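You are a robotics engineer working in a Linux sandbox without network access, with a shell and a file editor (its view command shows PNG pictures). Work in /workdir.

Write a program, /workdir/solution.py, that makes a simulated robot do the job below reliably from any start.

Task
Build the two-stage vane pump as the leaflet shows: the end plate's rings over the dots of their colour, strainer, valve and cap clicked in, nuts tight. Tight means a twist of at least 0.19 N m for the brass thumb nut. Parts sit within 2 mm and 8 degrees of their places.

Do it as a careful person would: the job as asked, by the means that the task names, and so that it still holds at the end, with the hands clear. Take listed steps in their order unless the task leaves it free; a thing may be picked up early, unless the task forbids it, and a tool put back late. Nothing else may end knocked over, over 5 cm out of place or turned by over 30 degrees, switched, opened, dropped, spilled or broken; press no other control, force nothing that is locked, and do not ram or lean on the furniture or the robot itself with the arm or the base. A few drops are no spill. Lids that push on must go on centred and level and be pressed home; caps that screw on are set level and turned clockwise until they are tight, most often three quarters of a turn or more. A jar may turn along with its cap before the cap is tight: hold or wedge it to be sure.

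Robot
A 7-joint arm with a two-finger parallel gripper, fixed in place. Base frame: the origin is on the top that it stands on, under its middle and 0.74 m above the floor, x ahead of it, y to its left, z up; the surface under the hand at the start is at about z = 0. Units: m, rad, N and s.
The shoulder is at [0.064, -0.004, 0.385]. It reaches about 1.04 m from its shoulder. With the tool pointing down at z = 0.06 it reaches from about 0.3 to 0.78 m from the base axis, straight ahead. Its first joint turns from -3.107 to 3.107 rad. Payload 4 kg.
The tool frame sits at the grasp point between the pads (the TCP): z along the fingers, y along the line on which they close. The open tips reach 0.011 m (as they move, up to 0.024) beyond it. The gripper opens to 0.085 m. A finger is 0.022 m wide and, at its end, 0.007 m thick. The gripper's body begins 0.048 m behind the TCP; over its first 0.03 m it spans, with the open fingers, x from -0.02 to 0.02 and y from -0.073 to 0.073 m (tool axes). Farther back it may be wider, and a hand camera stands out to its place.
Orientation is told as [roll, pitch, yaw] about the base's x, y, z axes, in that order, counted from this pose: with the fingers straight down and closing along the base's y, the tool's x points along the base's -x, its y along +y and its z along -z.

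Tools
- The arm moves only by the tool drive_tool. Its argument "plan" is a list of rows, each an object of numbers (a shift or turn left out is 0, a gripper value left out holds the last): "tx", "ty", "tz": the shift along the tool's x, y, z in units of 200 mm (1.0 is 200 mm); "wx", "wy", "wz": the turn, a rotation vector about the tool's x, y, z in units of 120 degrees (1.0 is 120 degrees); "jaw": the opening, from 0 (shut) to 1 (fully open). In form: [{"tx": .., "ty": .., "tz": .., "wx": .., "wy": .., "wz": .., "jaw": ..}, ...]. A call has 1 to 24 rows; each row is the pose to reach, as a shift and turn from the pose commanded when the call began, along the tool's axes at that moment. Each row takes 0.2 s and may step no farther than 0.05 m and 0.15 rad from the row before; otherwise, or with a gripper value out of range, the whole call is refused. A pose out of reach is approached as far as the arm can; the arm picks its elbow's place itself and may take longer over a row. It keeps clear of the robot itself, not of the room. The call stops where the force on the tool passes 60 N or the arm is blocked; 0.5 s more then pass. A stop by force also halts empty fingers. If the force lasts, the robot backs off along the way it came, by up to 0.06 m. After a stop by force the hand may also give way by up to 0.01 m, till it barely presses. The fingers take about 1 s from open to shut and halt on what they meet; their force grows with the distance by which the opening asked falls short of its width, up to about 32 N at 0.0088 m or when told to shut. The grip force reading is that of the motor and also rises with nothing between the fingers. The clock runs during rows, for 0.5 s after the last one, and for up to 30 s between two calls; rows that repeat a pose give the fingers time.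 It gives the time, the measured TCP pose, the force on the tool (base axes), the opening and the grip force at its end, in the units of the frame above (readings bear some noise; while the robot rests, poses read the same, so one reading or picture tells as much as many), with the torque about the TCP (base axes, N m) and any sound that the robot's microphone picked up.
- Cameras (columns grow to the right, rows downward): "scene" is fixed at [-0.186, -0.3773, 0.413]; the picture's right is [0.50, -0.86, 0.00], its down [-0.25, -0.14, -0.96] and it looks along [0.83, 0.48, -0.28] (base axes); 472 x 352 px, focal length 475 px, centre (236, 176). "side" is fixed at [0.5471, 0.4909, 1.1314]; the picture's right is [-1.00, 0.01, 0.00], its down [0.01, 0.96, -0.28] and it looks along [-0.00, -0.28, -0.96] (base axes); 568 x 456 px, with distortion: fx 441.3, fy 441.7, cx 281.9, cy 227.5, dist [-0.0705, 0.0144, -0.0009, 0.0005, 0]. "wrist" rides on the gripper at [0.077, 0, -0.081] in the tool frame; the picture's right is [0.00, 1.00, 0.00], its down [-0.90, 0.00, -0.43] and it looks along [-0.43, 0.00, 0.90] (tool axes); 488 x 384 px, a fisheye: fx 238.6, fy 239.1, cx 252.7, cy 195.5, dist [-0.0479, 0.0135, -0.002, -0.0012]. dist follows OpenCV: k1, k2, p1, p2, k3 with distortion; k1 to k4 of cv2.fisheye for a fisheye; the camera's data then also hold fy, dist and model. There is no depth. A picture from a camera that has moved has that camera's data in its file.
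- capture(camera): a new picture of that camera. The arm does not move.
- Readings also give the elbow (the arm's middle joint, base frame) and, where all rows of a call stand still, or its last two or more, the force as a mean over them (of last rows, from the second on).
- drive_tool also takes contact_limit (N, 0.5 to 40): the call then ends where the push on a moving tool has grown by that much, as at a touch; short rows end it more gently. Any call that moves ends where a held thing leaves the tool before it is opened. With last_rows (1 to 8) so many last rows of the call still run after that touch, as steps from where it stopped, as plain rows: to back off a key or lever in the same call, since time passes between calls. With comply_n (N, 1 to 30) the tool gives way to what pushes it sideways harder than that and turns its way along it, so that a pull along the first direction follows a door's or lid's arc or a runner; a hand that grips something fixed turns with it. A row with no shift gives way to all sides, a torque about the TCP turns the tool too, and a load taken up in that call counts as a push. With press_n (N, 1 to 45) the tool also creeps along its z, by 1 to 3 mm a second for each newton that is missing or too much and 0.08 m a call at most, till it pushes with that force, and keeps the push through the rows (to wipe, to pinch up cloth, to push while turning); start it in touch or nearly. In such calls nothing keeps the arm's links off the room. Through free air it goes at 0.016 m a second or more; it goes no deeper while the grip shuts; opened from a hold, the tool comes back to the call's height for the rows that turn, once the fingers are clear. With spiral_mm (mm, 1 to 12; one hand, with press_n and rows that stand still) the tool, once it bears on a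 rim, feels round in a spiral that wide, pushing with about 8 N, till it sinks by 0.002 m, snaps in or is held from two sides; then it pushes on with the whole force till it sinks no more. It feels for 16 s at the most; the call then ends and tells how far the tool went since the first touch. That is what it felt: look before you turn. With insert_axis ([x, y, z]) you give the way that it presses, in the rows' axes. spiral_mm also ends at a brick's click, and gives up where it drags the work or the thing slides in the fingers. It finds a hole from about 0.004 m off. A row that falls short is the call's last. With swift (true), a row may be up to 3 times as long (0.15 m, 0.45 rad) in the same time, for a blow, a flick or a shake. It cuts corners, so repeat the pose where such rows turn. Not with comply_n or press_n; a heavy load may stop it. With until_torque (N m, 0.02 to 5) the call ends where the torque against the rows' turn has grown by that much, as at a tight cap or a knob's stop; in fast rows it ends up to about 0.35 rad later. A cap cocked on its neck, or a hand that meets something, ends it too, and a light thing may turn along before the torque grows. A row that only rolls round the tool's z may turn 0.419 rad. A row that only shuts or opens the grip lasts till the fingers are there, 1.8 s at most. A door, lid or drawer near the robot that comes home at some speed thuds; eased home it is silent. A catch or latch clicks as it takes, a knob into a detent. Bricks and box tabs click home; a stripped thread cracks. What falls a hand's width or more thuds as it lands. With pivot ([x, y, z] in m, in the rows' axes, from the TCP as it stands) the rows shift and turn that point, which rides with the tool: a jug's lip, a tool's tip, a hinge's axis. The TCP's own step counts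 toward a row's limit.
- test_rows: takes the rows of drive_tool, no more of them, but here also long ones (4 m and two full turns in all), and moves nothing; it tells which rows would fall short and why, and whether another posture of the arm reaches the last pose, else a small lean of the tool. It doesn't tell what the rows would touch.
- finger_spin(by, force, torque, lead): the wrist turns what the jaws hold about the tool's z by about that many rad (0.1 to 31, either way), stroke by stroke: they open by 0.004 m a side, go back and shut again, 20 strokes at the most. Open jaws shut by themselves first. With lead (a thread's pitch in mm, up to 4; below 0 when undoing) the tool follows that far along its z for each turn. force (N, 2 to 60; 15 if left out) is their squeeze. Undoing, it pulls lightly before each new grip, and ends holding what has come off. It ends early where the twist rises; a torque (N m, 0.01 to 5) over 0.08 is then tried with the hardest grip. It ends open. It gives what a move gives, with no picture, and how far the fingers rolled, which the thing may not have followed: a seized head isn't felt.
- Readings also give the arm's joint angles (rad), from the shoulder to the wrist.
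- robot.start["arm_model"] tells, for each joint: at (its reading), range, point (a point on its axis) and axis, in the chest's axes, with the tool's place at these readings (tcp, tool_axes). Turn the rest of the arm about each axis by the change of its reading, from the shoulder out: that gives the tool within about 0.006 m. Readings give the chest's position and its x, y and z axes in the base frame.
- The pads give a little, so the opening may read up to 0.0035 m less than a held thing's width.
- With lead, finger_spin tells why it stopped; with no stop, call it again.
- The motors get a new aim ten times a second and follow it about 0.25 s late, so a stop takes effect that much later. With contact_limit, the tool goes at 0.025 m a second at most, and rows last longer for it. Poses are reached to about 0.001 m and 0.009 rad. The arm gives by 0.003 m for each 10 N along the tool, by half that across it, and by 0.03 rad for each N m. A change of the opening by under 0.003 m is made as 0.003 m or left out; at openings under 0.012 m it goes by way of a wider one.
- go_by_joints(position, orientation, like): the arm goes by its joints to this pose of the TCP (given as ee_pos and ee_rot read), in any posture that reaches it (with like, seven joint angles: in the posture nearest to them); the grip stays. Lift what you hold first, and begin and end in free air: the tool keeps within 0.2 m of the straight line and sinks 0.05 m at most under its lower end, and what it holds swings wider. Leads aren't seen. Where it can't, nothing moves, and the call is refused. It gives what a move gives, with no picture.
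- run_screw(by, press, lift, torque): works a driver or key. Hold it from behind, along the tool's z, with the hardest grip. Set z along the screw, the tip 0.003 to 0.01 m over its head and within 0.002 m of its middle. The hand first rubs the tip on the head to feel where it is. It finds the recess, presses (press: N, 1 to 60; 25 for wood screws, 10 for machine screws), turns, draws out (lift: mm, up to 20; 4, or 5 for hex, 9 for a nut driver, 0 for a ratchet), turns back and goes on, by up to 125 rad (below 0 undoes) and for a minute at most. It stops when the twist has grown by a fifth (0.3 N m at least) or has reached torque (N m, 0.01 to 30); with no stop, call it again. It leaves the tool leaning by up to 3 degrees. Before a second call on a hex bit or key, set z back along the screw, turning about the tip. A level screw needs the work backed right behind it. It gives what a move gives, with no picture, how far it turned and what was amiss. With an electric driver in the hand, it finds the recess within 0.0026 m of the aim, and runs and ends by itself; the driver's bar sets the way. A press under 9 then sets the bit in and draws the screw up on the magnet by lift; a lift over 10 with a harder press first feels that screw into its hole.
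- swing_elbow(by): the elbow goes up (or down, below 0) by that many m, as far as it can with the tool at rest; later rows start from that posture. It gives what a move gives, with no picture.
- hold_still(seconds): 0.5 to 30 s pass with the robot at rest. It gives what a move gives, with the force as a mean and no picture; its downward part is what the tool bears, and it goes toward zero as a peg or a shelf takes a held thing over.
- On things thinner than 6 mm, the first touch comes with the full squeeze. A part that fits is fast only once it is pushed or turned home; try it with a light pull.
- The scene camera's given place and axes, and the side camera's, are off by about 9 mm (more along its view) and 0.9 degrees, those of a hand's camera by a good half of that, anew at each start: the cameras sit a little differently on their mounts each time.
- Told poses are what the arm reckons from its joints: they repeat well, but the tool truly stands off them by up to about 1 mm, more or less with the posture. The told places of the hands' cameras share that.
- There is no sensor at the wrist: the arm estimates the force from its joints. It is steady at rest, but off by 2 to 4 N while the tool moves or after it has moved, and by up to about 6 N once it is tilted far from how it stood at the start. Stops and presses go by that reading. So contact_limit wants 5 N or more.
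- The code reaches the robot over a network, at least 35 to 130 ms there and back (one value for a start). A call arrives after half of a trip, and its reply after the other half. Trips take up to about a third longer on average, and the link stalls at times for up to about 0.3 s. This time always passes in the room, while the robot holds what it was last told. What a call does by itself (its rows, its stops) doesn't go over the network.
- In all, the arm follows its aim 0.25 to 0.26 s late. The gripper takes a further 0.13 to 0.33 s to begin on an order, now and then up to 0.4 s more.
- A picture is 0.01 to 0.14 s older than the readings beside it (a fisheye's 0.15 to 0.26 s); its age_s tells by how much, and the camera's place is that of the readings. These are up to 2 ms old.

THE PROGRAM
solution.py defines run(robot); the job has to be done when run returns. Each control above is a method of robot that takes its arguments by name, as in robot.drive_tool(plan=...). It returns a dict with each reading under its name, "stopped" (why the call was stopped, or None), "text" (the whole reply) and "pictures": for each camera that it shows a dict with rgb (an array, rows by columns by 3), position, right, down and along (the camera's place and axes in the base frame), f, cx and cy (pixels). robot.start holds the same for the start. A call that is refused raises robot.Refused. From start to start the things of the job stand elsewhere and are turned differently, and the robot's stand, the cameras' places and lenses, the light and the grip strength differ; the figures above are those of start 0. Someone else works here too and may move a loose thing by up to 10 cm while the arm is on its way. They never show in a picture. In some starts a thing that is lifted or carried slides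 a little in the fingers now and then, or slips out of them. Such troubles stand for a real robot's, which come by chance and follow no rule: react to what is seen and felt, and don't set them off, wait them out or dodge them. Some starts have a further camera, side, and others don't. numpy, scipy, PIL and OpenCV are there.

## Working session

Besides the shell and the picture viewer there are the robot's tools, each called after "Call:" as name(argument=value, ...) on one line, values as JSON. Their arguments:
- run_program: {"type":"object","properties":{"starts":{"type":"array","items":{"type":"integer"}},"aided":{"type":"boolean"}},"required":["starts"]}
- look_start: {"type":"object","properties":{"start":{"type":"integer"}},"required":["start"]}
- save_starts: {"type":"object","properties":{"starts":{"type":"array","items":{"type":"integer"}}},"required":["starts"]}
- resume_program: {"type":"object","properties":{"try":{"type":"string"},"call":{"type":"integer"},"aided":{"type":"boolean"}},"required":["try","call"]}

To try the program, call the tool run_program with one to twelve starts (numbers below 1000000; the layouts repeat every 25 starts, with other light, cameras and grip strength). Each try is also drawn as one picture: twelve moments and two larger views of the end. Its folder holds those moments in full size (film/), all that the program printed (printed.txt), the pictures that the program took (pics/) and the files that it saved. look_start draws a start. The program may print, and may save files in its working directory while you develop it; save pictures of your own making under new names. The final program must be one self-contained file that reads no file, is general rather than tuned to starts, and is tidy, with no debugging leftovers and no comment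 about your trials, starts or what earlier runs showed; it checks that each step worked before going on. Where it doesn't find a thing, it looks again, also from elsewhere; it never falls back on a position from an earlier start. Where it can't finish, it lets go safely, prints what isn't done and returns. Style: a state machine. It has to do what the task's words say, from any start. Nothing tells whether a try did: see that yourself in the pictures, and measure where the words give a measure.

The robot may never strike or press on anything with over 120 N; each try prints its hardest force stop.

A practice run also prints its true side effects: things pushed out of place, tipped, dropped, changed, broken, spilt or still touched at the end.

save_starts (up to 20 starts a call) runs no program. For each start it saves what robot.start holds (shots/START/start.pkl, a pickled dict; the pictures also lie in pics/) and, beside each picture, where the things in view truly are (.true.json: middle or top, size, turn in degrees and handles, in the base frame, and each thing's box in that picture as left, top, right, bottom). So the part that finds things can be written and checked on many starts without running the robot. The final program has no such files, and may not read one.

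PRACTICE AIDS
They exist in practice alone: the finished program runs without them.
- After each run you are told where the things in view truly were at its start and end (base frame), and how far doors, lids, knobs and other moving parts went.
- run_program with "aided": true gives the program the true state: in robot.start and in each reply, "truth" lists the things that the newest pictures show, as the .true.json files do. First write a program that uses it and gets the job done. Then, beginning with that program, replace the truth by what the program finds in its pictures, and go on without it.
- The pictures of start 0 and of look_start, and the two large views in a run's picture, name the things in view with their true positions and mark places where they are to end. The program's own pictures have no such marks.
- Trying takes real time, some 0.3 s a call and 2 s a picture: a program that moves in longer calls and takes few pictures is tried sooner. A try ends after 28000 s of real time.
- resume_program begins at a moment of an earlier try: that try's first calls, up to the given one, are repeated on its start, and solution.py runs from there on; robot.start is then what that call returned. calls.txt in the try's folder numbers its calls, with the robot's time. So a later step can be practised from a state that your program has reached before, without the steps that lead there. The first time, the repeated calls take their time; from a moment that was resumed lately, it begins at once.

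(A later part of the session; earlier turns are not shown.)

View /workdir/v/a.png

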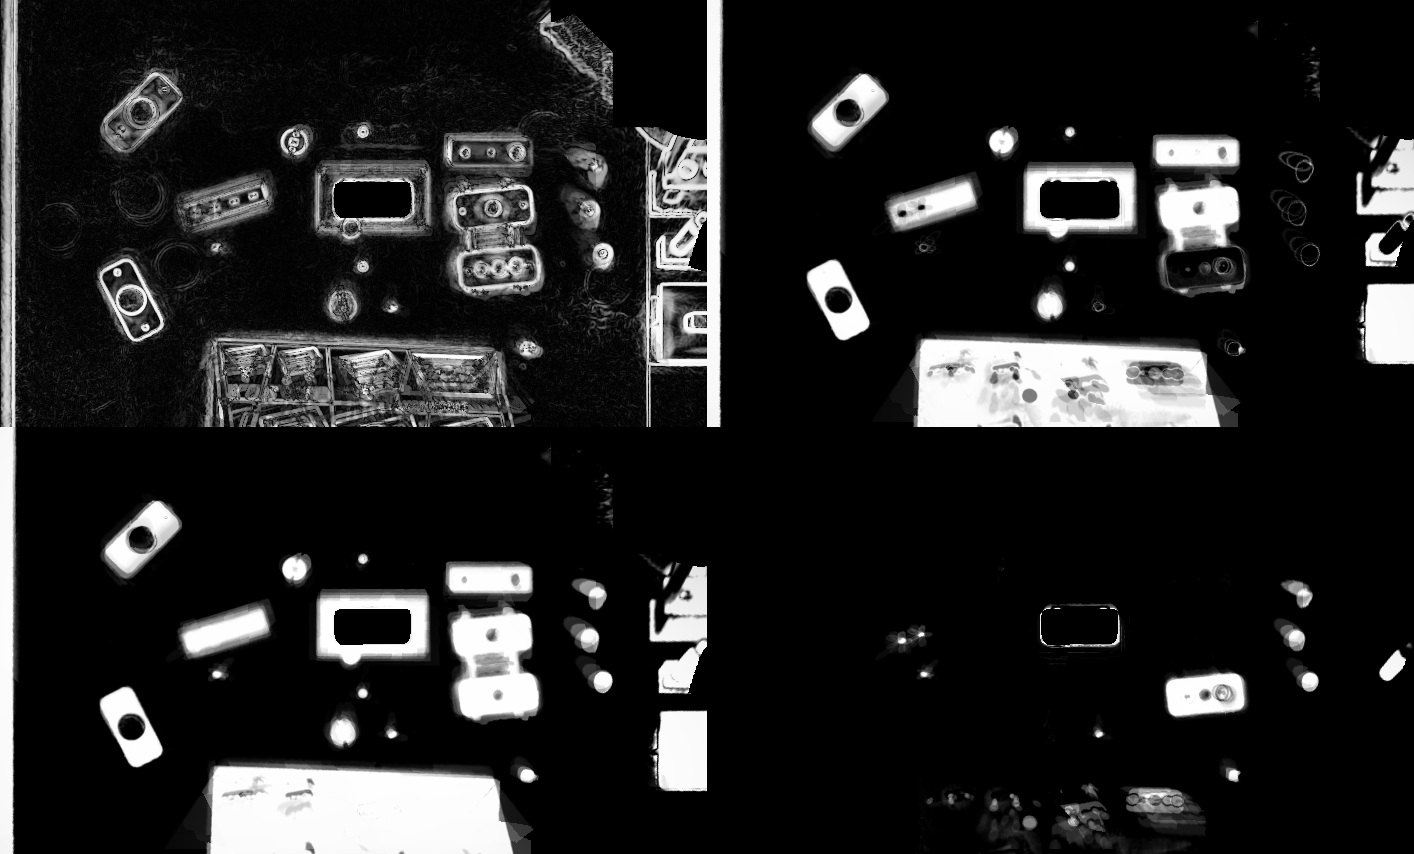

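```bash
cd /workdir && wc -l src/*.py x_*.py && cat src/a_head.py src/b_shape.py src/c_models.py
```

```text
   85 src/a_head.py
  170 src/b_shape.py
  167 src/c_models.py
  263 src/d_view.py
  193 src/e_find.py
  153 src/g_arm.py
  345 src/h_plan.py
  310 src/k_job.py
   34 x_aid.py
   36 x_collect.py
   45 x_dev.py
   40 x_exp.py
    4 x_tab.py
 1845 total
"""Builds the two-stage vane pump with a 7-joint arm and its wrist camera.

Every thing on the bench is modelled as a few rounded blocks.  The models are fitted to the
edges in the wrist pictures to find where things are, and are used again to keep the hand clear
of them.  A state machine (Assembler) takes the parts through the leaflet's steps one by one.
Lengths are in metres, except in the model tables, which are in millimetres.
"""
import itertools
from dataclasses import dataclass, field
from functools import cached_property, lru_cache

import cv2
import numpy as np
from scipy import ndimage
from scipy.spatial import cKDTree
from scipy.spatial.transform import Rotation

MM = 0.001
DEG = np.pi / 180
UP = np.array([0.0, 0.0, 1.0])


# ---------------------------------------------------------------------------------------------
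# Poses (4 x 4 matrices)
# ---------------------------------------------------------------------------------------------

def shift(x=0.0, y=0.0, z=0.0):
    pose = np.eye(4)
    pose[:3, 3] = x, y, z
    return pose


def turn(x=0.0, y=0.0, z=0.0):
    """The pose that turns by a rotation vector."""
    pose = np.eye(4)
    pose[:3, :3] = cv2.Rodrigues(np.array([x, y, z], float))[0]
    return pose


def nudge(step):
    """The pose for a shift and a rotation vector, six numbers in all."""
    pose = turn(*step[3:6])
    pose[:3, 3] = step[:3]
    return pose


def level_pose(x, y, z, yaw):
    return shift(x, y, z) @ turn(z=yaw)


def inverse(pose):
    back = np.eye(4)
    back[:3, :3] = pose[:3, :3].T
    back[:3, 3] = -pose[:3, :3].T @ pose[:3, 3]
    return back


def carry(pose, points):
    return points @ pose[:3, :3].T + pose[:3, 3]


def place_of(pose):
    return pose[:3, 3]


def moved_to(pose, place):
    return shift(*(place - place_of(pose))) @ pose


def yaw_of(pose):
    return np.arctan2(pose[1, 0], pose[0, 0])


def turn_of(pose):
    return Rotation.from_matrix(pose[:3, :3]).as_rotvec()


def apart(first, second):
    """The distance between the origins of two poses."""
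    return np.linalg.norm(place_of(first) - place_of(second))


def wrap(angle, period=2 * np.pi):
    return (angle + period / 2) % period - period / 2


# ---------------------------------------------------------------------------------------------
# Shapes
# ---------------------------------------------------------------------------------------------

SOLID, BEVEL, HOLE, PAINT = "solid", "bevel", "hole", "paint"


class Block:
    """An upright prism over a rounded rectangle; the arguments are in millimetres."""

    def __init__(self, length, width, low, high, x=0.0, y=0.0, corner=0.0, kind=SOLID):
        self.half = np.array([length, width]) * MM / 2
        self.at = np.array([x, y]) * MM
        self.low, self.high, self.corner, self.kind = low * MM, high * MM, corner * MM, kind

    def plan_distance(self, points):
        over_x = np.abs(points[..., 0] - self.at[0]) - self.half[0] + self.corner
        over_y = np.abs(points[..., 1] - self.at[1]) - self.half[1] + self.corner
        outside = np.hypot(np.maximum(over_x, 0), np.maximum(over_y, 0))
        return outside + np.minimum(np.maximum(over_x, over_y), 0) - self.corner

    def distance(self, points):
        side = self.plan_distance(points)
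        end = np.maximum(self.low - points[..., 2], points[..., 2] - self.high)
        outside = np.hypot(np.maximum(side, 0), np.maximum(end, 0))
        return outside + np.minimum(np.maximum(side, end), 0)

    def corners(self):
        """The centre of each corner's arc with the direction in which that arc begins."""
        signs = ((1, 1), (-1, 1), (-1, -1), (1, -1))
        return [(self.at + (self.half - self.corner) * sign, k * np.pi / 2)
                for k, sign in enumerate(signs)]

    def outline(self, step):
        """Points round the block's plan and the outward normals there."""
        points, normals = [], []
        corners = self.corners()
        for (centre, angle), (following, _) in zip(corners, corners[1:] + corners[:1]):
            for part in spread(self.corner * np.pi / 2, step, least=3):
                normals.append(heading(angle + part * np.pi / 2))
                points.append(centre + self.corner * normals[-1])
            for part in spread(np.linalg.norm(following - centre), step, least=2):
                normals.append(heading(angle + np.pi / 2))
                points.append(centre + part * (following - centre) + self.corner * normals[-1])
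        return np.array(points), np.array(normals)


def disc(diameter, low, high, x=0.0, y=0.0, kind=SOLID):
    return Block(diameter, diameter, low, high, x, y, diameter / 2, kind)


def heading(angle):
    return np.array([np.cos(angle), np.sin(angle)])


def spread(length, step, least):
    """Evenly spaced fractions of a length, about a step apart."""
    count = max(least, round(length / step)) if length > 1e-6 else 0
    return (np.arange(count) + 0.5) / max(count, 1)


def raised(points, height):
    return np.column_stack([points, np.broadcast_to(height, len(points))])


def plan_grid(low, high, step):
    """The points of a level grid between two corners; rows run along x."""
    return np.stack(np.meshgrid(*(np.arange(a + step / 2, b, step) for a, b in zip(low, high))), -1)


class Shape:
    """Solid blocks less holes.  The origin is in the middle of the underside."""

    def __init__(self, *blocks, step=1.5):
        self.blocks, self.step = blocks, step * MM
        self.solids = [b for b in blocks if b.kind in (SOLID, BEVEL)]
        self.holes = [b for b in blocks if b.kind == HOLE]
        self.height = max(b.high for b in self.solids)
        self.half = np.max([np.abs(b.at) + b.half for b in self.solids], axis=0)
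        self.radius = max(np.linalg.norm(np.abs(b.at) + b.half - b.corner) + b.corner
                          for b in self.solids)
        self.middle = UP * self.height / 2
        self.span = np.hypot(self.radius, self.height / 2)
        self.rims, self.rim_tangents = self._find_rims()

    def distance(self, points):
        """How far points (in the shape's frame) are outside it; below zero inside."""
        distance = np.min([b.distance(points) for b in self.solids], axis=0)
        for hole in self.holes:
            distance = np.maximum(distance, -hole.distance(points))
        return distance

    def _is_crease(self, points, first, second):
        inside = sum((self.distance(points + 0.1 * MM * (a * first + b * second)) < 0) * 1
                     for a in (-1, 1) for b in (-1, 1))
        return inside % 2 == 1

    def _find_rims(self):
        """Points on the level edges, with their tangents."""
        levels = {level for b in self.solids for level in (b.low, b.high)}
        rims, tangents = [], []
        for block in self.blocks:
            outline, normals = block.outline(self.step)
            normals = raised(normals, 0.0)
            for level in sorted(levels | {block.low, block.high}):
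                if (block.high if block.kind == BEVEL else block.low) <= level <= block.high:
                    points = raised(outline, level)
                    keep = self._is_crease(points, normals, UP) | (block.kind == PAINT)
                    rims.append(points[keep])
                    tangents.append(np.cross(UP, normals[keep]))
        return np.vstack(rims), np.vstack(tangents)

    def edges(self, eye):
        """Points and tangents of all edges, with the contours that an eye sees on round sides."""
        uprights = [np.empty((0, 3))]
        for block in self.solids + self.holes:
            low, high = max(block.low, 0.0), min(block.high, self.height)
            heights = low + (high - low) * spread(high - low, self.step, least=2)
            for centre, angle in block.corners():
                if block.corner == 0:
                    points = raised(np.tile(centre, (len(heights), 1)), heights)
                    uprights.append(points[self._is_crease(points, *np.eye(3)[:2])])
                    continue
                way = eye[:2] - centre
                if block.kind != SOLID or np.linalg.norm(way) <= block.corner:
                    continue
                for side in (-1, 1):
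                    normal = np.arctan2(way[1], way[0])
                    normal += side * np.arccos(block.corner / np.linalg.norm(way))
                    if abs(wrap(normal - angle - np.pi / 4)) <= np.pi / 4:
                        foot = centre + block.corner * heading(normal)
                        points = raised(np.tile(foot, (len(heights), 1)), heights)
                        uprights.append(points[np.abs(self.distance(points)) < 0.05 * MM])
        uprights = np.vstack(uprights)
        return (np.vstack([self.rims, uprights]),
                np.vstack([self.rim_tangents, np.tile(UP, (len(uprights), 1))]))

    def hides(self, points, eye, margin=-0.02 * MM):
        """Which points the shape hides from an eye, all in its own frame."""
        ways = eye - points
        length = np.linalg.norm(ways, axis=1)
        ways /= length[:, None]
        along = np.sum((self.middle - points) * ways, axis=1)
        miss = np.linalg.norm(points + along[:, None] * ways - self.middle, axis=1)
        chord = np.sqrt(np.maximum((self.span + margin) ** 2 - miss ** 2, 0))
        gone, end = np.maximum(along - chord, 0.4 * MM), np.minimum(along + chord, length)
        hidden = np.zeros(len(points), bool)
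        live = np.flatnonzero(gone < end)
        while len(live):
            clear = self.distance(points[live] + gone[live, None] * ways[live]) - margin
            hidden[live] = clear < 0
            gone[live] += np.maximum(clear, np.clip(gone[live], 0.5 * MM, 2 * MM))
            live = live[(clear >= 0) & (gone[live] < end[live])]
        return hidden

    @cached_property
    def skin(self):
        """Points all over the shape's faces, for clearance checks."""
        step, points = np.clip(self.span / 12, 2 * MM, 15 * MM), []
        for block in self.solids:
            outline, _ = block.outline(step)
            if block.corner == 0:
                outline = np.vstack([outline, [centre for centre, _ in block.corners()]])
            count = 2 + int((block.high - block.low) / step)
            points += [raised(outline, z) for z in np.linspace(block.low, block.high, count)]
            face = plan_grid(block.at - block.half, block.at + block.half, step).reshape(-1, 2)
            points.append(raised(face[block.plan_distance(face) < 0], block.high))
        points = np.vstack(points)
        return points[np.abs(self.distance(points)) < 0.1 * MM]

# ---------------------------------------------------------------------------------------------
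# The things of the job
# ---------------------------------------------------------------------------------------------

STUD_X, PORT_X, SHAFT_Y, VANE_X = 46, 26, -2.6, 14.7


def slab(height, *more):
    """A layer of the pump's stack, with its two stud holes."""
    return Shape(Block(116, 53.8, 0, height, corner=12),
                 *(disc(7.2, -1, height + 1, x, kind=HOLE) for x in (-STUD_X, STUD_X)),
                 *more, step=2.5)


def stator(height):
    return slab(height, disc(42.6, -1, height + 1, kind=HOLE))


def rotor(height):
    return Shape(disc(35.6, 0, height), Block(8.6, 11.6, -1, height + 1, kind=HOLE),
                 *(Block(12, 5.6, -1, height + 1, x, kind=HOLE) for x in (-15.1, 15.1)))


def plug(stem, length, head, height, bevel):
    return Shape(disc(stem, 0, length), disc(head, length, height - bevel),
                 disc(head - 2 * bevel, height - bevel, height, kind=BEVEL), step=1.2)


SHAPES = {
    "base": Shape(Block(170.4, 90.4, 0, 7.2), Block(115.7, 53.3, 7.2, 38, corner=12),
                  Block(8, 11, 38, 95, 0, SHAFT_Y), Block(5, 8, 95, 97.7, 0, SHAFT_Y, 0, BEVEL),
                  *(disc(5.6, 38, 132, x) for x in (-STUD_X, STUD_X)), step=3),
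    "valve holder": Shape(Block(124, 40, 0, 12, corner=4), disc(21.8, -1, 13, 40, kind=HOLE),
                          disc(9, -1, 13, 0, kind=HOLE), disc(12.6, -1, 13, -40, kind=HOLE),
                          step=2.5),
    "vane holder": Shape(Block(124, 39.6, 0, 8), Block(124, 23.8, 8, 14),
                         *(Block(11.2, 6.2, 8, 15, x, kind=HOLE) for x in (-45, -15, 15, 45)),
                         step=2.5),
    "plate rest": Shape(*(Block(8, 160, 0, 12, x) for x in (-34, 34)), Block(60, 12, 0, 6),
                        step=2.5),
    "leaflet": Shape(Block(420, 3, 5, 303), step=8),
    "robot stand": Shape(Block(212, 348, 60, 100, 15, 42), disc(220, 0, 60), disc(100, 100, 450, 60),
                         disc(80, 100, 700, -55, 165), step=50),
    "tall rotor": rotor(29.4),
    "short rotor": rotor(17.4),
    "tall stator": stator(30),
    "short stator": stator(18),
    "tall vane": Shape(Block(10, 4.9, 0, 29), step=1.2),
    "short vane": Shape(Block(10, 4.9, 0, 17), step=1.2),
    "middle plate": slab(8, disc(21.8, -1, 9, kind=HOLE)),
    "end plate": slab(10, disc(21.8, -1, 11, kind=HOLE), disc(12.7, -1, 11, -PORT_X, kind=HOLE),
                      disc(9.1, -1, 11, PORT_X, kind=HOLE),
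                      *(disc(20.5, 10, 10, x, kind=PAINT) for x in (-PORT_X, PORT_X))),
    "cap": plug(20.6, 5, 26.8, 18, 1.2),
    "valve": plug(7.7, 8, 16.8, 22, 3.3),
    "strainer": plug(11.4, 8, 16.8, 22, 0.8),
    "spacer": Shape(disc(14, 0, 16), disc(7, -1, 17, kind=HOLE), step=1.2),
    "nut": Shape(disc(14, 0, 3), disc(24.6, 3, 14), disc(6.3, -1, 15, kind=HOLE)),
}

ROUND = {"tall rotor", "short rotor", "cap", "valve", "strainer", "spacer", "nut"}
PLUGS = {"cap", "valve", "strainer"}
ONE_WAY_UP = PLUGS | {"end plate", "nut"}
PAINT_OF = {"base": "teal", "end plate": "teal", "tall vane": "brown", "short vane": "brown",
            "valve": "red", "strainer": "blue", "nut": "brass"}
GRIP_FROM = {"cap": 5 * MM, "valve": 8 * MM, "strainer": 8 * MM, "nut": 3 * MM}


def repeat_angle(kind):
    """The turn about its axis after which a part looks the same; zero for any turn."""
    if kind == "end plate":
        return 2 * np.pi
    return 0.0 if kind in ROUND and "rotor" not in kind else np.pi


@dataclass(eq=False)
class Body:
    """A shape at a pose."""
    kind: str
    pose: np.ndarray
    shape: Shape = None

    def __post_init__(self):
        self.shape = self.shape or SHAPES[self.kind]

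    @property
    def middle(self):
        return carry(self.pose, self.shape.middle)

    @property
    def skin(self):
        return carry(self.pose, self.shape.skin)

    @property
    def bottom(self):
        return self.skin[:, 2].min()

    def distance(self, points):
        return self.shape.distance(carry(inverse(self.pose), points))

    def hides(self, points, eye, margin=-0.02 * MM):
        back = inverse(self.pose)
        return self.shape.hides(carry(back, points), carry(back, eye), margin)


STANDING, LYING, INVERTED = "standing", "lying", "inverted"


def attitude(part):
    if abs(part.pose[2, 2]) < 0.7:
        return LYING
    return INVERTED if part.kind in ONE_WAY_UP and part.pose[2, 2] < 0 else STANDING


def is_askew(part):
    upright = np.abs(part.pose[2, :3])
    if part.kind in ROUND:
        upright = np.array([np.hypot(*upright[:2]), upright[2]])
    return upright.max() < np.cos(4 * DEG)


def resting(kind, pose, spot):
    """The pose, turned like the one given, of a part whose middle is over a spot that it rests on."""
    body = Body(kind, pose)
    return shift(*spot[:2] - body.middle[:2], spot[2] - body.bottom) @ pose


def flipped(kind, pose):
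    return pose @ shift(z=SHAPES[kind].height) @ turn(x=np.pi)


# ---------------------------------------------------------------------------------------------
# The hand (in the tool frame)
# ---------------------------------------------------------------------------------------------

FULL_GAP, PAD_HALF_WIDTH = 85 * MM, 11 * MM
HAND_BODY = Shape(disc(76, -310, -96), Block(28, 76, -96, -62), Block(26, 46, -62, -46),
                  Block(22, 38, -114, -78, -41), Block(34, 32, -112, -78, 79),
                  Block(30, 12, -122, -98, 50), Block(46, 92, -158, -135, 55), step=50)
FINGER = Shape(Block(22, 7, -37.5, 0, 0, 3.5), Block(21, 13, -40, -6, 0, 6.5),
               Block(28, 18, -52, -37.5, 0, 9), Block(20, 32, -50, -37, 0, 16), step=50)
INNER_LINK = Shape(Block(39, 12, -5, 63), step=50)
OUTER_LINK = Shape(Block(30, 13, -6, 54), step=50)


def tip_reach(gap):
    """How far the fingertips stand beyond the tool point at an opening."""
    return np.sqrt((57.5 * MM) ** 2 - (gap / 2 - 5.7 * MM) ** 2) - 33 * MM


@lru_cache(maxsize=None)
def hand_bodies(gap):
    """The hand's pieces at an opening: its body, then three for each finger."""
    def link(shape, start, end):
        return shape, shift(0, *start) @ turn(x=-np.arctan2(end[0] - start[0], end[1] - start[1]))

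    tip = tip_reach(gap)
    swing = np.arccos((gap / 2 - 5.7 * MM) / (57.5 * MM)) - np.arctan2(44, 37)
    crank = np.array([30.6, -83.5]) * MM + 31.8 * MM * heading(swing - 0.13)
    pieces = [(FINGER, shift(0, gap / 2, tip)),
              link(INNER_LINK, (13.2 * MM, -77.5 * MM), (gap / 2 + 7.5 * MM, tip - 44.5 * MM)),
              link(OUTER_LINK, crank, (gap / 2 + 25.5 * MM, tip - 45 * MM))]
    return [Body("hand", np.eye(4), HAND_BODY)] + [
        Body("hand", side @ pose, shape)
        for side in (np.eye(4), turn(z=np.pi)) for shape, pose in pieces]
```

```bash
cd /workdir && cat src/d_view.py src/e_find.py
```

```text
# ---------------------------------------------------------------------------------------------
# Pictures and edge fitting
# ---------------------------------------------------------------------------------------------

LENS_REACH = 1.02          # rad off the axis up to which the fisheye gives a usable picture
HUES = {"teal": (13, 0.2), "blue": (-5, 0.45), "red": (-157, 0.6), "brown": (-171, 0.25),
        "brass": (166, 0.45)}   # each paint's hue (degrees) and its least strength
PAINTS = ["any", "grey", *HUES]


def sample(image, pixels):
    """Bilinear samples of an image at an array of pixel positions (at least two-dimensional)."""
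    grid = np.ascontiguousarray(pixels, np.float32)
    return cv2.remap(image, grid, None, cv2.INTER_LINEAR, borderMode=cv2.BORDER_REPLICATE)


class Camera:
    """The wrist camera: its lens, where it is said to sit and where it is found to sit."""

    def __init__(self, picture, tool):
        self.focal = np.array([picture["f"], picture["fy"]])
        self.centre = np.array([picture["cx"], picture["cy"]])
        self.bend = np.concatenate([np.asarray(picture["dist"])[::-1], [1.0]])
        self.size = np.array(picture["rgb"].shape[1::-1])
        self.told_mount = inverse(tool) @ self.told_pose(picture)
        self.mount = self.told_mount

    @staticmethod
    def told_pose(picture):
        pose = shift(*picture["position"])
        axes = np.column_stack([picture["right"], picture["down"], picture["along"]])
        pose[:3, :3] = Rotation.from_matrix(axes).as_matrix()
        return pose

    def project(self, points):
        """The pixels of points given in the camera's frame."""
        radius = np.maximum(np.hypot(points[..., 0], points[..., 1]), 1e-9)
        angle = np.minimum(np.arctan2(radius, points[..., 2]), 1.6)
        scale = angle * np.polyval(self.bend, angle ** 2) / radius
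        return self.centre + self.focal * points[..., :2] * scale[..., None]

    def rays(self, pixels):
        offset = (pixels - self.centre) / self.focal
        bent = np.maximum(np.linalg.norm(offset, axis=-1, keepdims=True), 1e-9)
        angle = bent
        for _ in range(6):
            angle = bent / np.polyval(self.bend, angle ** 2)
        return np.concatenate([offset * np.sin(angle) / bent, np.cos(angle)], axis=-1)

    def shows(self, pixels):
        in_frame = np.all((pixels > 4) & (pixels < self.size - 5), axis=-1)
        offset = np.linalg.norm((pixels - self.centre) / self.focal, axis=-1)
        return in_frame & (offset < LENS_REACH)

    def hand_mask(self, gap, widen):
        """The pixels that the hand covers, widened by so many pixels."""
        mask = np.zeros(self.size[::-1], np.uint8)
        for body in hand_bodies(gap):
            for block in body.shape.solids[:5 if body.shape is HAND_BODY else None]:
                outline, _ = block.outline(8 * MM)
                outline = np.vstack([outline] + [[centre] for centre, _ in block.corners()])
                heights = np.linspace(max(block.low, -0.11), block.high, 4)
                points = np.vstack([raised(outline, z) for z in heights])
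                points = carry(inverse(self.mount) @ body.pose, points)
                points = points[points[:, 2] > 10 * MM]
                if len(points) > 2 and block.at[0] < 50 * MM:
                    hull = cv2.convexHull(np.round(self.project(points) * 16).astype(np.int32))
                    cv2.fillConvexPoly(mask, hull, 1, shift=4)
        return cv2.dilate(mask, np.ones((2 * widen + 1,) * 2, np.uint8)) > 0


class View:
    """One wrist picture with the tool's pose and the opening at that moment."""

    def __init__(self, camera, picture, gap):
        self.camera, self.gap = camera, gap
        self.tool = camera.told_pose(picture) @ inverse(camera.told_mount)
        self.image = cv2.GaussianBlur(picture["rgb"].astype(np.float32) / 255, (0, 0), 0.5)
        grain = self.image - cv2.GaussianBlur(self.image, (0, 0), 1.0)
        self.noise = max(float(np.median(np.abs(grain[60:220, 120:370]))), 0.0012)

    @property
    def pose(self):
        return self.tool @ self.camera.mount

    @property
    def eye(self):
        return place_of(self.pose)

    @cached_property
    def usable(self):
        pixels = plan_grid((-0.5, -0.5), self.camera.size - 0.5, 1.0)
        return self.camera.shows(pixels) & ~self.camera.hand_mask(self.gap, 3)

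    @cached_property
    def tones(self):
        """Brightness, greenness and blueness (log ratios), each less that of the bench nearby."""
        red, green, blue = np.moveaxis(np.log(self.image + 0.04), 2, 0)
        tones = np.dstack([(red + green + blue) / 3, green - (red + blue) / 2, blue - red])
        smooth = cv2.GaussianBlur(tones, (0, 0), 1.5)
        greenest = self.usable & (smooth[..., 1] > np.percentile(smooth[self.usable, 1], 75))
        usual = np.median(smooth[greenest], axis=0)
        bench = self.usable & np.all(np.abs(smooth - usual)[..., 1:] < (0.055, 0.08), axis=2)
        bench = cv2.erode(bench.astype(np.float32), np.ones((3, 3)))[..., None]
        sums = np.dstack([tones * bench, bench])
        sums = cv2.GaussianBlur(sums, (0, 0), 6) + 0.05 * cv2.GaussianBlur(sums, (0, 0), 20)
        return (tones - (sums[..., :3] + 1e-4 * usual) / (sums[..., 3:] + 1e-4)).astype(np.float32)

    @cached_property
    def paints(self):
        """For each pixel, how much it looks like anything but the bench, and like each paint."""
        light, green, blue = np.moveaxis(cv2.GaussianBlur(self.tones, (0, 0), 0.6), 2, 0)
        strange = np.sqrt((green / 0.06) ** 2 + (blue / 0.15) ** 2
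                          + (np.maximum(np.abs(light) - 0.15, 0) / 0.35) ** 2)
        strange = np.clip(1.5 * strange - 0.5, 0, 1)
        hue, strength = np.arctan2(green + 0.05, blue) / DEG, np.hypot(green + 0.05, blue)
        paints = {"any": strange, "grey": strange * np.clip(2 - np.abs(blue) / 0.12, 0, 1)}
        for name, (middle, least) in HUES.items():
            paints[name] = (np.clip(1.8 - np.abs(wrap(hue - middle, 360)) / 8, 0, 1)
                            * np.clip(2 * strength / least - 1, 0, 1))
        return np.dstack([paints[name] for name in PAINTS]).astype(np.float32)

    def project(self, points):
        return self.camera.project(carry(inverse(self.pose), points))

    def at_height(self, pixels, height):
        """Where the rays through pixels meet a level plane."""
        rays = self.camera.rays(np.asarray(pixels, float)) @ self.pose[:3, :3].T
        return self.eye + rays * (height - self.eye[2]) / np.minimum(rays[..., 2:], -1e-3)

    def sees(self, points, others=()):
        """Which points are in the picture and hidden neither by the hand nor by other bodies."""
        seen = self.camera.shows(self.project(points))
        hand = [Body("hand", self.tool @ b.pose, b.shape) for b in hand_bodies(self.gap)[1:]]
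        hand.append(Body("hand", self.tool, PALM))
        for bodies, margin in ((hand, 0.8 * MM), (others, 0.3 * MM)):
            for body in bodies:
                seen[seen] = ~body.hides(points[seen], self.eye, margin)
        return seen

    def edge_points(self, body, others=()):
        """The points and tangents (in the body's frame) of the edges that this view shows."""
        eye = carry(inverse(body.pose), self.eye)
        points, tangents = body.shape.edges(eye)
        seen = ~body.shape.hides(points, eye)
        seen[seen] = self.sees(carry(body.pose, points[seen]), others)
        return points[seen], tangents[seen]

    def edge_steps(self, pixels, normals, reach):
        """For each pixel, how far along its normal the likeliest edge lies, and its strength."""
        offsets = np.arange(-reach - 1.5, reach + 1.6, 0.5)
        across = pixels[:, None] + offsets[:, None] * normals[:, None]
        along = (normals[:, ::-1] * [-1, 1])[:, None]
        profile = sum(sample(self.image, across + k * along) for k in (-1, 0, 1)) / 3
        slope = np.linalg.norm(profile[:, 2:] - profile[:, :-2], axis=2)
        before, here, after = slope[:, :-2], slope[:, 1:-1], slope[:, 2:]
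        offsets = offsets[2:-2]
        merit = np.sqrt(here) * (here >= before) * (here > after) / (1 + (offsets / reach) ** 2)
        best = (np.arange(len(pixels)), merit.argmax(axis=1))
        bend = np.minimum(before[best] - 2 * here[best] + after[best], -1e-6)
        step = offsets[best[1]] + np.clip(0.25 * (before[best] - after[best]) / bend, -0.25, 0.25)
        strength = np.clip(here[best] / (8 * self.noise) - 0.4, 0, 1) * (merit[best] > 0)
        return step, strength


PALM = Shape(*HAND_BODY.solids[:3], step=50)


@dataclass
class Fit:
    """The outcome of an edge fit; support is the share of the shown edges that were found."""
    values: np.ndarray
    support: float
    count: int
    spread: np.ndarray


def pixels_and_normals(camera, pose, points, tangents):
    pixels = camera.project(carry(pose, points))
    along = camera.project(carry(pose, points + 0.2 * MM * tangents)) - pixels
    length = np.maximum(np.linalg.norm(along, axis=1, keepdims=True), 1e-9)
    return pixels, along[:, ::-1] * [-1, 1] / length


def fit_edges(sightings, doubt, reaches, values):
    """Finds the values that lay model edges on picture edges.

    A sighting is (view, points, tangents, placing); placing(values) is the pose of the points in
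    the camera's frame.  The values are expected to lie within their doubt of zero.
    Each round looks for edges as many pixels to each side as its reach.
    """
    sightings = [s for s in sightings if len(s[1]) > 3]
    doubt = np.asarray(doubt, float)
    if not sightings:
        return Fit(values, 0.0, 0, doubt)
    for reach in reaches:
        slopes, steps, strengths = [], [], []
        for view, points, tangents, placing in sightings:
            pixels, normals = pixels_and_normals(view.camera, placing(values), points, tangents)
            step, strength = view.edge_steps(pixels, normals, reach)
            moved = np.stack([carry(placing(values + 1e-3 * change), points)
                              for change in np.diag(doubt)])
            slopes.append(np.sum((view.camera.project(moved) - pixels) * normals, axis=2).T * 1e3)
            steps.append(step)
            strengths.append(strength)
        slope, step, strength = np.vstack(slopes), np.hstack(steps), np.hstack(strengths)
        change = np.zeros(len(doubt))
        for width in np.array([0.8, 0.5, 0.35, 0.3]) * reach:
            weight = strength / (1 + ((step - slope @ change) / width) ** 2) ** 2
            normal = slope.T @ (slope * weight[:, None]) + np.eye(len(doubt))
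            change = np.linalg.solve(normal, slope.T @ (weight * step) - values / doubt)
        values = values + change * doubt
    found = strength * np.exp(-0.5 * ((step - slope @ change) / 0.6) ** 2)
    return Fit(values, found.mean(), len(found), np.sqrt(np.diag(np.linalg.inv(normal))) * doubt)


WIDE, NARROW = (6, 5, 4, 3, 2), (2.5, 2, 1.5, 1.5)


def refine(body, views, others=(), doubt=(5, 5, 0, 0, 0, 8), rounds=(WIDE, NARROW), axes=None):
    """Moves a body onto its edges in the views and returns the fit.

    The doubt is that of its shift (mm) and its turn about its middle (degrees), along the base's
    axes or those of the given pose; a zero holds that freedom.
    """
    doubt = np.array(doubt) * np.repeat([MM, DEG], 3)
    free = np.eye(6)[:, doubt > 0]
    frame = np.eye(4) if axes is None else axes.copy()
    frame[:3, 3] = body.middle
    first = body.pose
    gone = np.zeros(free.shape[1])

    def moved(values):
        return frame @ nudge(free @ values) @ inverse(frame) @ first

    for reaches in rounds:
        sightings = [(view, *view.edge_points(body, others),
                      lambda values, back=inverse(view.pose): back @ moved(values))
                     for view in views]
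        fit = fit_edges(sightings, doubt[doubt > 0], reaches, gone)
        gone = fit.values
        body.pose = moved(gone)
    return fit


def calibrate(base, views, rounds=((8, 6, 5), WIDE, NARROW)):
    """Finds the camera's true mount, and the base's place, from views all round the base."""
    camera = views[0].camera
    doubt = np.array([6 * MM] * 3 + [DEG] * 3 + [10 * MM, 10 * MM, MM, 0.1 * DEG, 0.1 * DEG, 3 * DEG])
    first, values = base.pose, np.zeros(12)

    def placing(view):
        return lambda x: (inverse(view.tool @ camera.told_mount @ nudge(x[:6]))
                          @ first @ nudge(x[6:]))

    for reaches in rounds:
        sightings = [(view, *view.edge_points(base), placing(view)) for view in views]
        fit = fit_edges(sightings, doubt, reaches, values)
        values = fit.values
        camera.mount, base.pose = camera.told_mount @ nudge(values[:6]), first @ nudge(values[6:])
    return fit



# ---------------------------------------------------------------------------------------------
# Finding things
# ---------------------------------------------------------------------------------------------

CELL = 1.5 * MM


def edge_field(image, floor):
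    """Edge directions as (cos, sin) of twice their angle, scaled to one where they are strong."""
    image = image.reshape(*image.shape[:2], -1)
    along, across = (cv2.Sobel(image, -1, *order, scale=1 / 8).reshape(image.shape)
                     for order in ((1, 0), (0, 1)))
    field = np.dstack([np.sum(along ** 2 - across ** 2, axis=2), np.sum(2 * along * across, axis=2)])
    return field / (np.linalg.norm(field, axis=2, keepdims=True) + floor ** 2)


class Mosaic:
    """Several views laid over each other on level planes, in a frame that stands on the bench."""

    def __init__(self, views, frame, low, high, screens=(), reach=0.33):
        self.views, self.frame, self.screens, self.reach = views, frame, screens, reach
        self.low = np.array(low)
        self.grid = plan_grid(low, high, CELL).astype(np.float32)
        self.layers = {}

    def cell_of(self, points):
        return (points[..., :2] - self.low) / CELL - 0.5

    def window(self, centre, reach):
        low, high = (np.maximum(self.cell_of(centre[:2] + side), 0).astype(int) for side in (-reach, reach))
        return slice(low[1], high[1]), slice(low[0], high[0])

    def screened(self, eye, height):
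        """The cells of a plane that the screens hide from an eye."""
        mask = np.zeros(self.grid.shape[:2], np.uint8)
        for body in self.screens:
            for block in body.shape.solids:
                outline = np.vstack([block.outline(20 * MM)[0], [c for c, _ in block.corners()]])
                points = np.vstack([raised(outline, z) for z in np.linspace(block.low, block.high, 30)])
                points = carry(inverse(self.frame) @ body.pose, points)
                points = points[(points[:, 2] > height + 2 * MM) & (points[:, 2] < eye[2] - 20 * MM)]
                if len(points):
                    points = eye + (points - eye) * (height - eye[2]) / (points[:, 2:] - eye[2])
                    cv2.fillConvexPoly(mask, cv2.convexHull(self.cell_of(points).astype(np.int32)), 1)
        return cv2.dilate(mask, np.ones((3, 3))) > 0

    def sightings(self, height):
        """For each view: its window in the grid, the pixels of those cells and their weights."""
        for view in self.views:
            eye = carry(inverse(self.frame), view.eye)
            window = self.window(eye, self.reach)
            cells = self.grid[window]
            if min(cells.shape[:2]) < 3:
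                continue
            points = np.dstack([cells, np.full_like(cells[..., 0], height)])
            pixels = view.camera.project(carry((inverse(view.pose) @ self.frame).astype("f4"), points))
            weight = (0.3 / np.linalg.norm(points - eye.astype("f4"), axis=2)) ** 5
            weight *= sample(view.usable.astype(np.float32), pixels) > 0.99
            yield view, window, pixels, weight * ~self.screened(eye, height)[window]

    def layer(self, height):
        """The edge field and the paints on the plane at about a height; zero where none sees it."""
        height = round(height / (2 * MM)) * 2 * MM
        if height not in self.layers:
            sums = np.zeros((*self.grid.shape[:2], 3 + len(PAINTS)), np.float32)
            for view, window, pixels, weight in self.sightings(height):
                edges = edge_field(sample(view.tones, pixels), 0.03)
                values = np.dstack([edges, sample(view.paints, pixels), np.ones_like(weight)])
                sums[window] += weight[..., None] * values
            self.layers[height] = sums[..., :-1] / (sums[..., -1:] + 0.02)
        return self.layers[height]

    def matches(self, kind, pose, count, where=None):
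        """The likeliest bodies of a kind that lie as at a pose, but shifted and turned.

        Each is scored by the outline and paint of a level cut near its top.
        """
        body = Body(kind, pose)
        height = cut_height(body)
        window = np.s_[:, :] if where is None else self.window(*where)
        layer = self.layer(height)[window]
        if min(layer.shape[:2]) < 3:
            return []
        planes = [np.ascontiguousarray(layer[..., k]) for k in (0, 1, 2 + paint_index(kind))]
        angles = search_angles(body)
        best, turns = np.zeros(layer.shape[:2], np.float32), np.zeros(layer.shape[:2])
        for angle in angles:
            kernels = cut_kernels(Body(kind, turn(z=angle) @ pose), height - 0.5 * MM)
            score = sum(cv2.filter2D(plane, -1, kernel, borderType=cv2.BORDER_CONSTANT)
                        for plane, kernel in zip(planes, kernels))
            turns[score > best] = angle
            best = np.maximum(best, score)
        peaks = np.argwhere((best == ndimage.maximum_filter(best, 7)) & (best > 0.2))
        peaks = sorted(map(tuple, peaks), key=lambda cell: -best[cell])[:count]
        return [(best[cell], Body(kind, self.frame @ level_pose(*self.grid[window][cell], 0, turns[cell]) @ pose))
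                for cell in peaks]

    def clutter(self, known):
        """Points that look like something from every side, but belong to no known body."""
        found, below = [], True
        for height in np.arange(4, 110, 8) * MM:
            bench, seen = np.zeros((2, *self.grid.shape[:2]), np.float32)
            for view, window, pixels, weight in self.sightings(height):
                bench[window] += (weight > 0) * (sample(view.paints[..., 0].copy(), pixels) < 0.5)
                seen[window] += weight > 0
            below = below & (seen > 1) & (bench == 0)
            solid = ndimage.binary_opening(below, iterations=2)
            shell = solid & ~ndimage.binary_erosion(solid, iterations=3)
            found.append(raised(self.grid[::3, ::3][shell[::3, ::3]], height))
        points = carry(self.frame, np.vstack(found))
        for body in known:
            footprint = cKDTree(body.skin[:, :2])
            points = points[footprint.query(points[:, :2])[0] > 12 * MM]
        return points


def paint_index(kind):
    return PAINTS.index(PAINT_OF.get(kind, "grey"))


def cut_height(body):
    """The height at which a body's outline looks most alike from all sides."""
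    if body.kind in ROUND and attitude(body) == LYING:
        return body.middle[2]
    points = body.skin
    reach = np.linalg.norm((points - body.middle)[:, :2], axis=1)
    heights = np.sort(points[reach > 0.9 * reach.max(), 2])
    return 38 * MM if body.kind == "base" else heights[-1]


def search_angles(body):
    period = repeat_angle(body.kind)
    if attitude(body) == LYING:
        period = 2 * np.pi if body.kind in ONE_WAY_UP else np.pi
    return period * spread(period * max(body.shape.span, 12 * MM), 3 * MM, least=1) if period else [0.0]


def cut_kernels(body, height):
    """Weights for the edge field and the paint round a body whose middle is over the origin."""
    reach = (np.ceil(body.shape.span / CELL) + 4.5) * CELL
    cells = plan_grid((-reach, -reach), (reach, reach), CELL)
    outside = body.distance(np.dstack([cells, np.full_like(cells[..., 0], height)]))
    inside = (outside < 0).astype(np.float32)
    ring = cv2.dilate(inside, np.ones((7, 7))) - cv2.dilate(inside, np.ones((3, 3)))
    slope = edge_field(cv2.GaussianBlur(inside, (0, 0), 0.7), 0.25)
    slope /= 2 * np.linalg.norm(slope, axis=2).sum()
    return slope[..., 0], slope[..., 1], (inside / inside.sum() - ring / ring.sum()) / 2


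def rest_poses(kind, height):
    """The poses in which a part can rest at a height, with its middle over the origin."""
    poses = [np.eye(4)]
    if kind in ONE_WAY_UP:
        poses.append(turn(x=np.pi))
    if kind in ROUND or "vane" in kind:
        poses.append(turn(y=np.pi / 2))
    if "vane" in kind or "stator" in kind:
        poses.append(turn(x=np.pi / 2))
    return [resting(kind, pose, height * UP) for pose in poses]


def best_views(body, views, others, count):
    """The views that show most of a body, and largest."""
    points = body.skin[body.skin[:, 2] > body.middle[2] - 1 * MM]
    points = points[::1 + len(points) // 30]
    views = sorted(views, key=lambda view: np.linalg.norm(view.eye - body.middle))[:2 * count + 2]
    merits = [view.sees(points, others).mean() / np.linalg.norm(view.eye - body.middle) ** 2
              for view in views]
    return [views[k] for k in np.argsort(merits)[::-1][:count] if merits[k] > 0.2 * max(merits)]


def paint_share(body, views, others):
    """How much of a body's shown faces has the paint of its kind."""
    points = body.shape.skin[::1 + len(body.shape.skin) // 300]
    shares = [np.zeros(1)]
    for view in views:
        shown = carry(body.pose, points[~body.shape.hides(points, carry(inverse(body.pose), view.eye))])
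        shown = shown[view.sees(shown, others)]
        if len(shown):
            shares.append(sample(view.paints[..., paint_index(body.kind)].copy(), view.project(shown)[None])[0])
    return np.concatenate(shares).mean()


def neighbours(body, bodies, reach):
    return [other for other in bodies if other is not body
            and np.linalg.norm(other.middle - body.middle) < other.shape.span + body.shape.span + reach]


def overlap(first, second):
    """How deep two bodies reach into each other."""
    return -min(first.distance(second.skin).min(), second.distance(first.skin).min())
```

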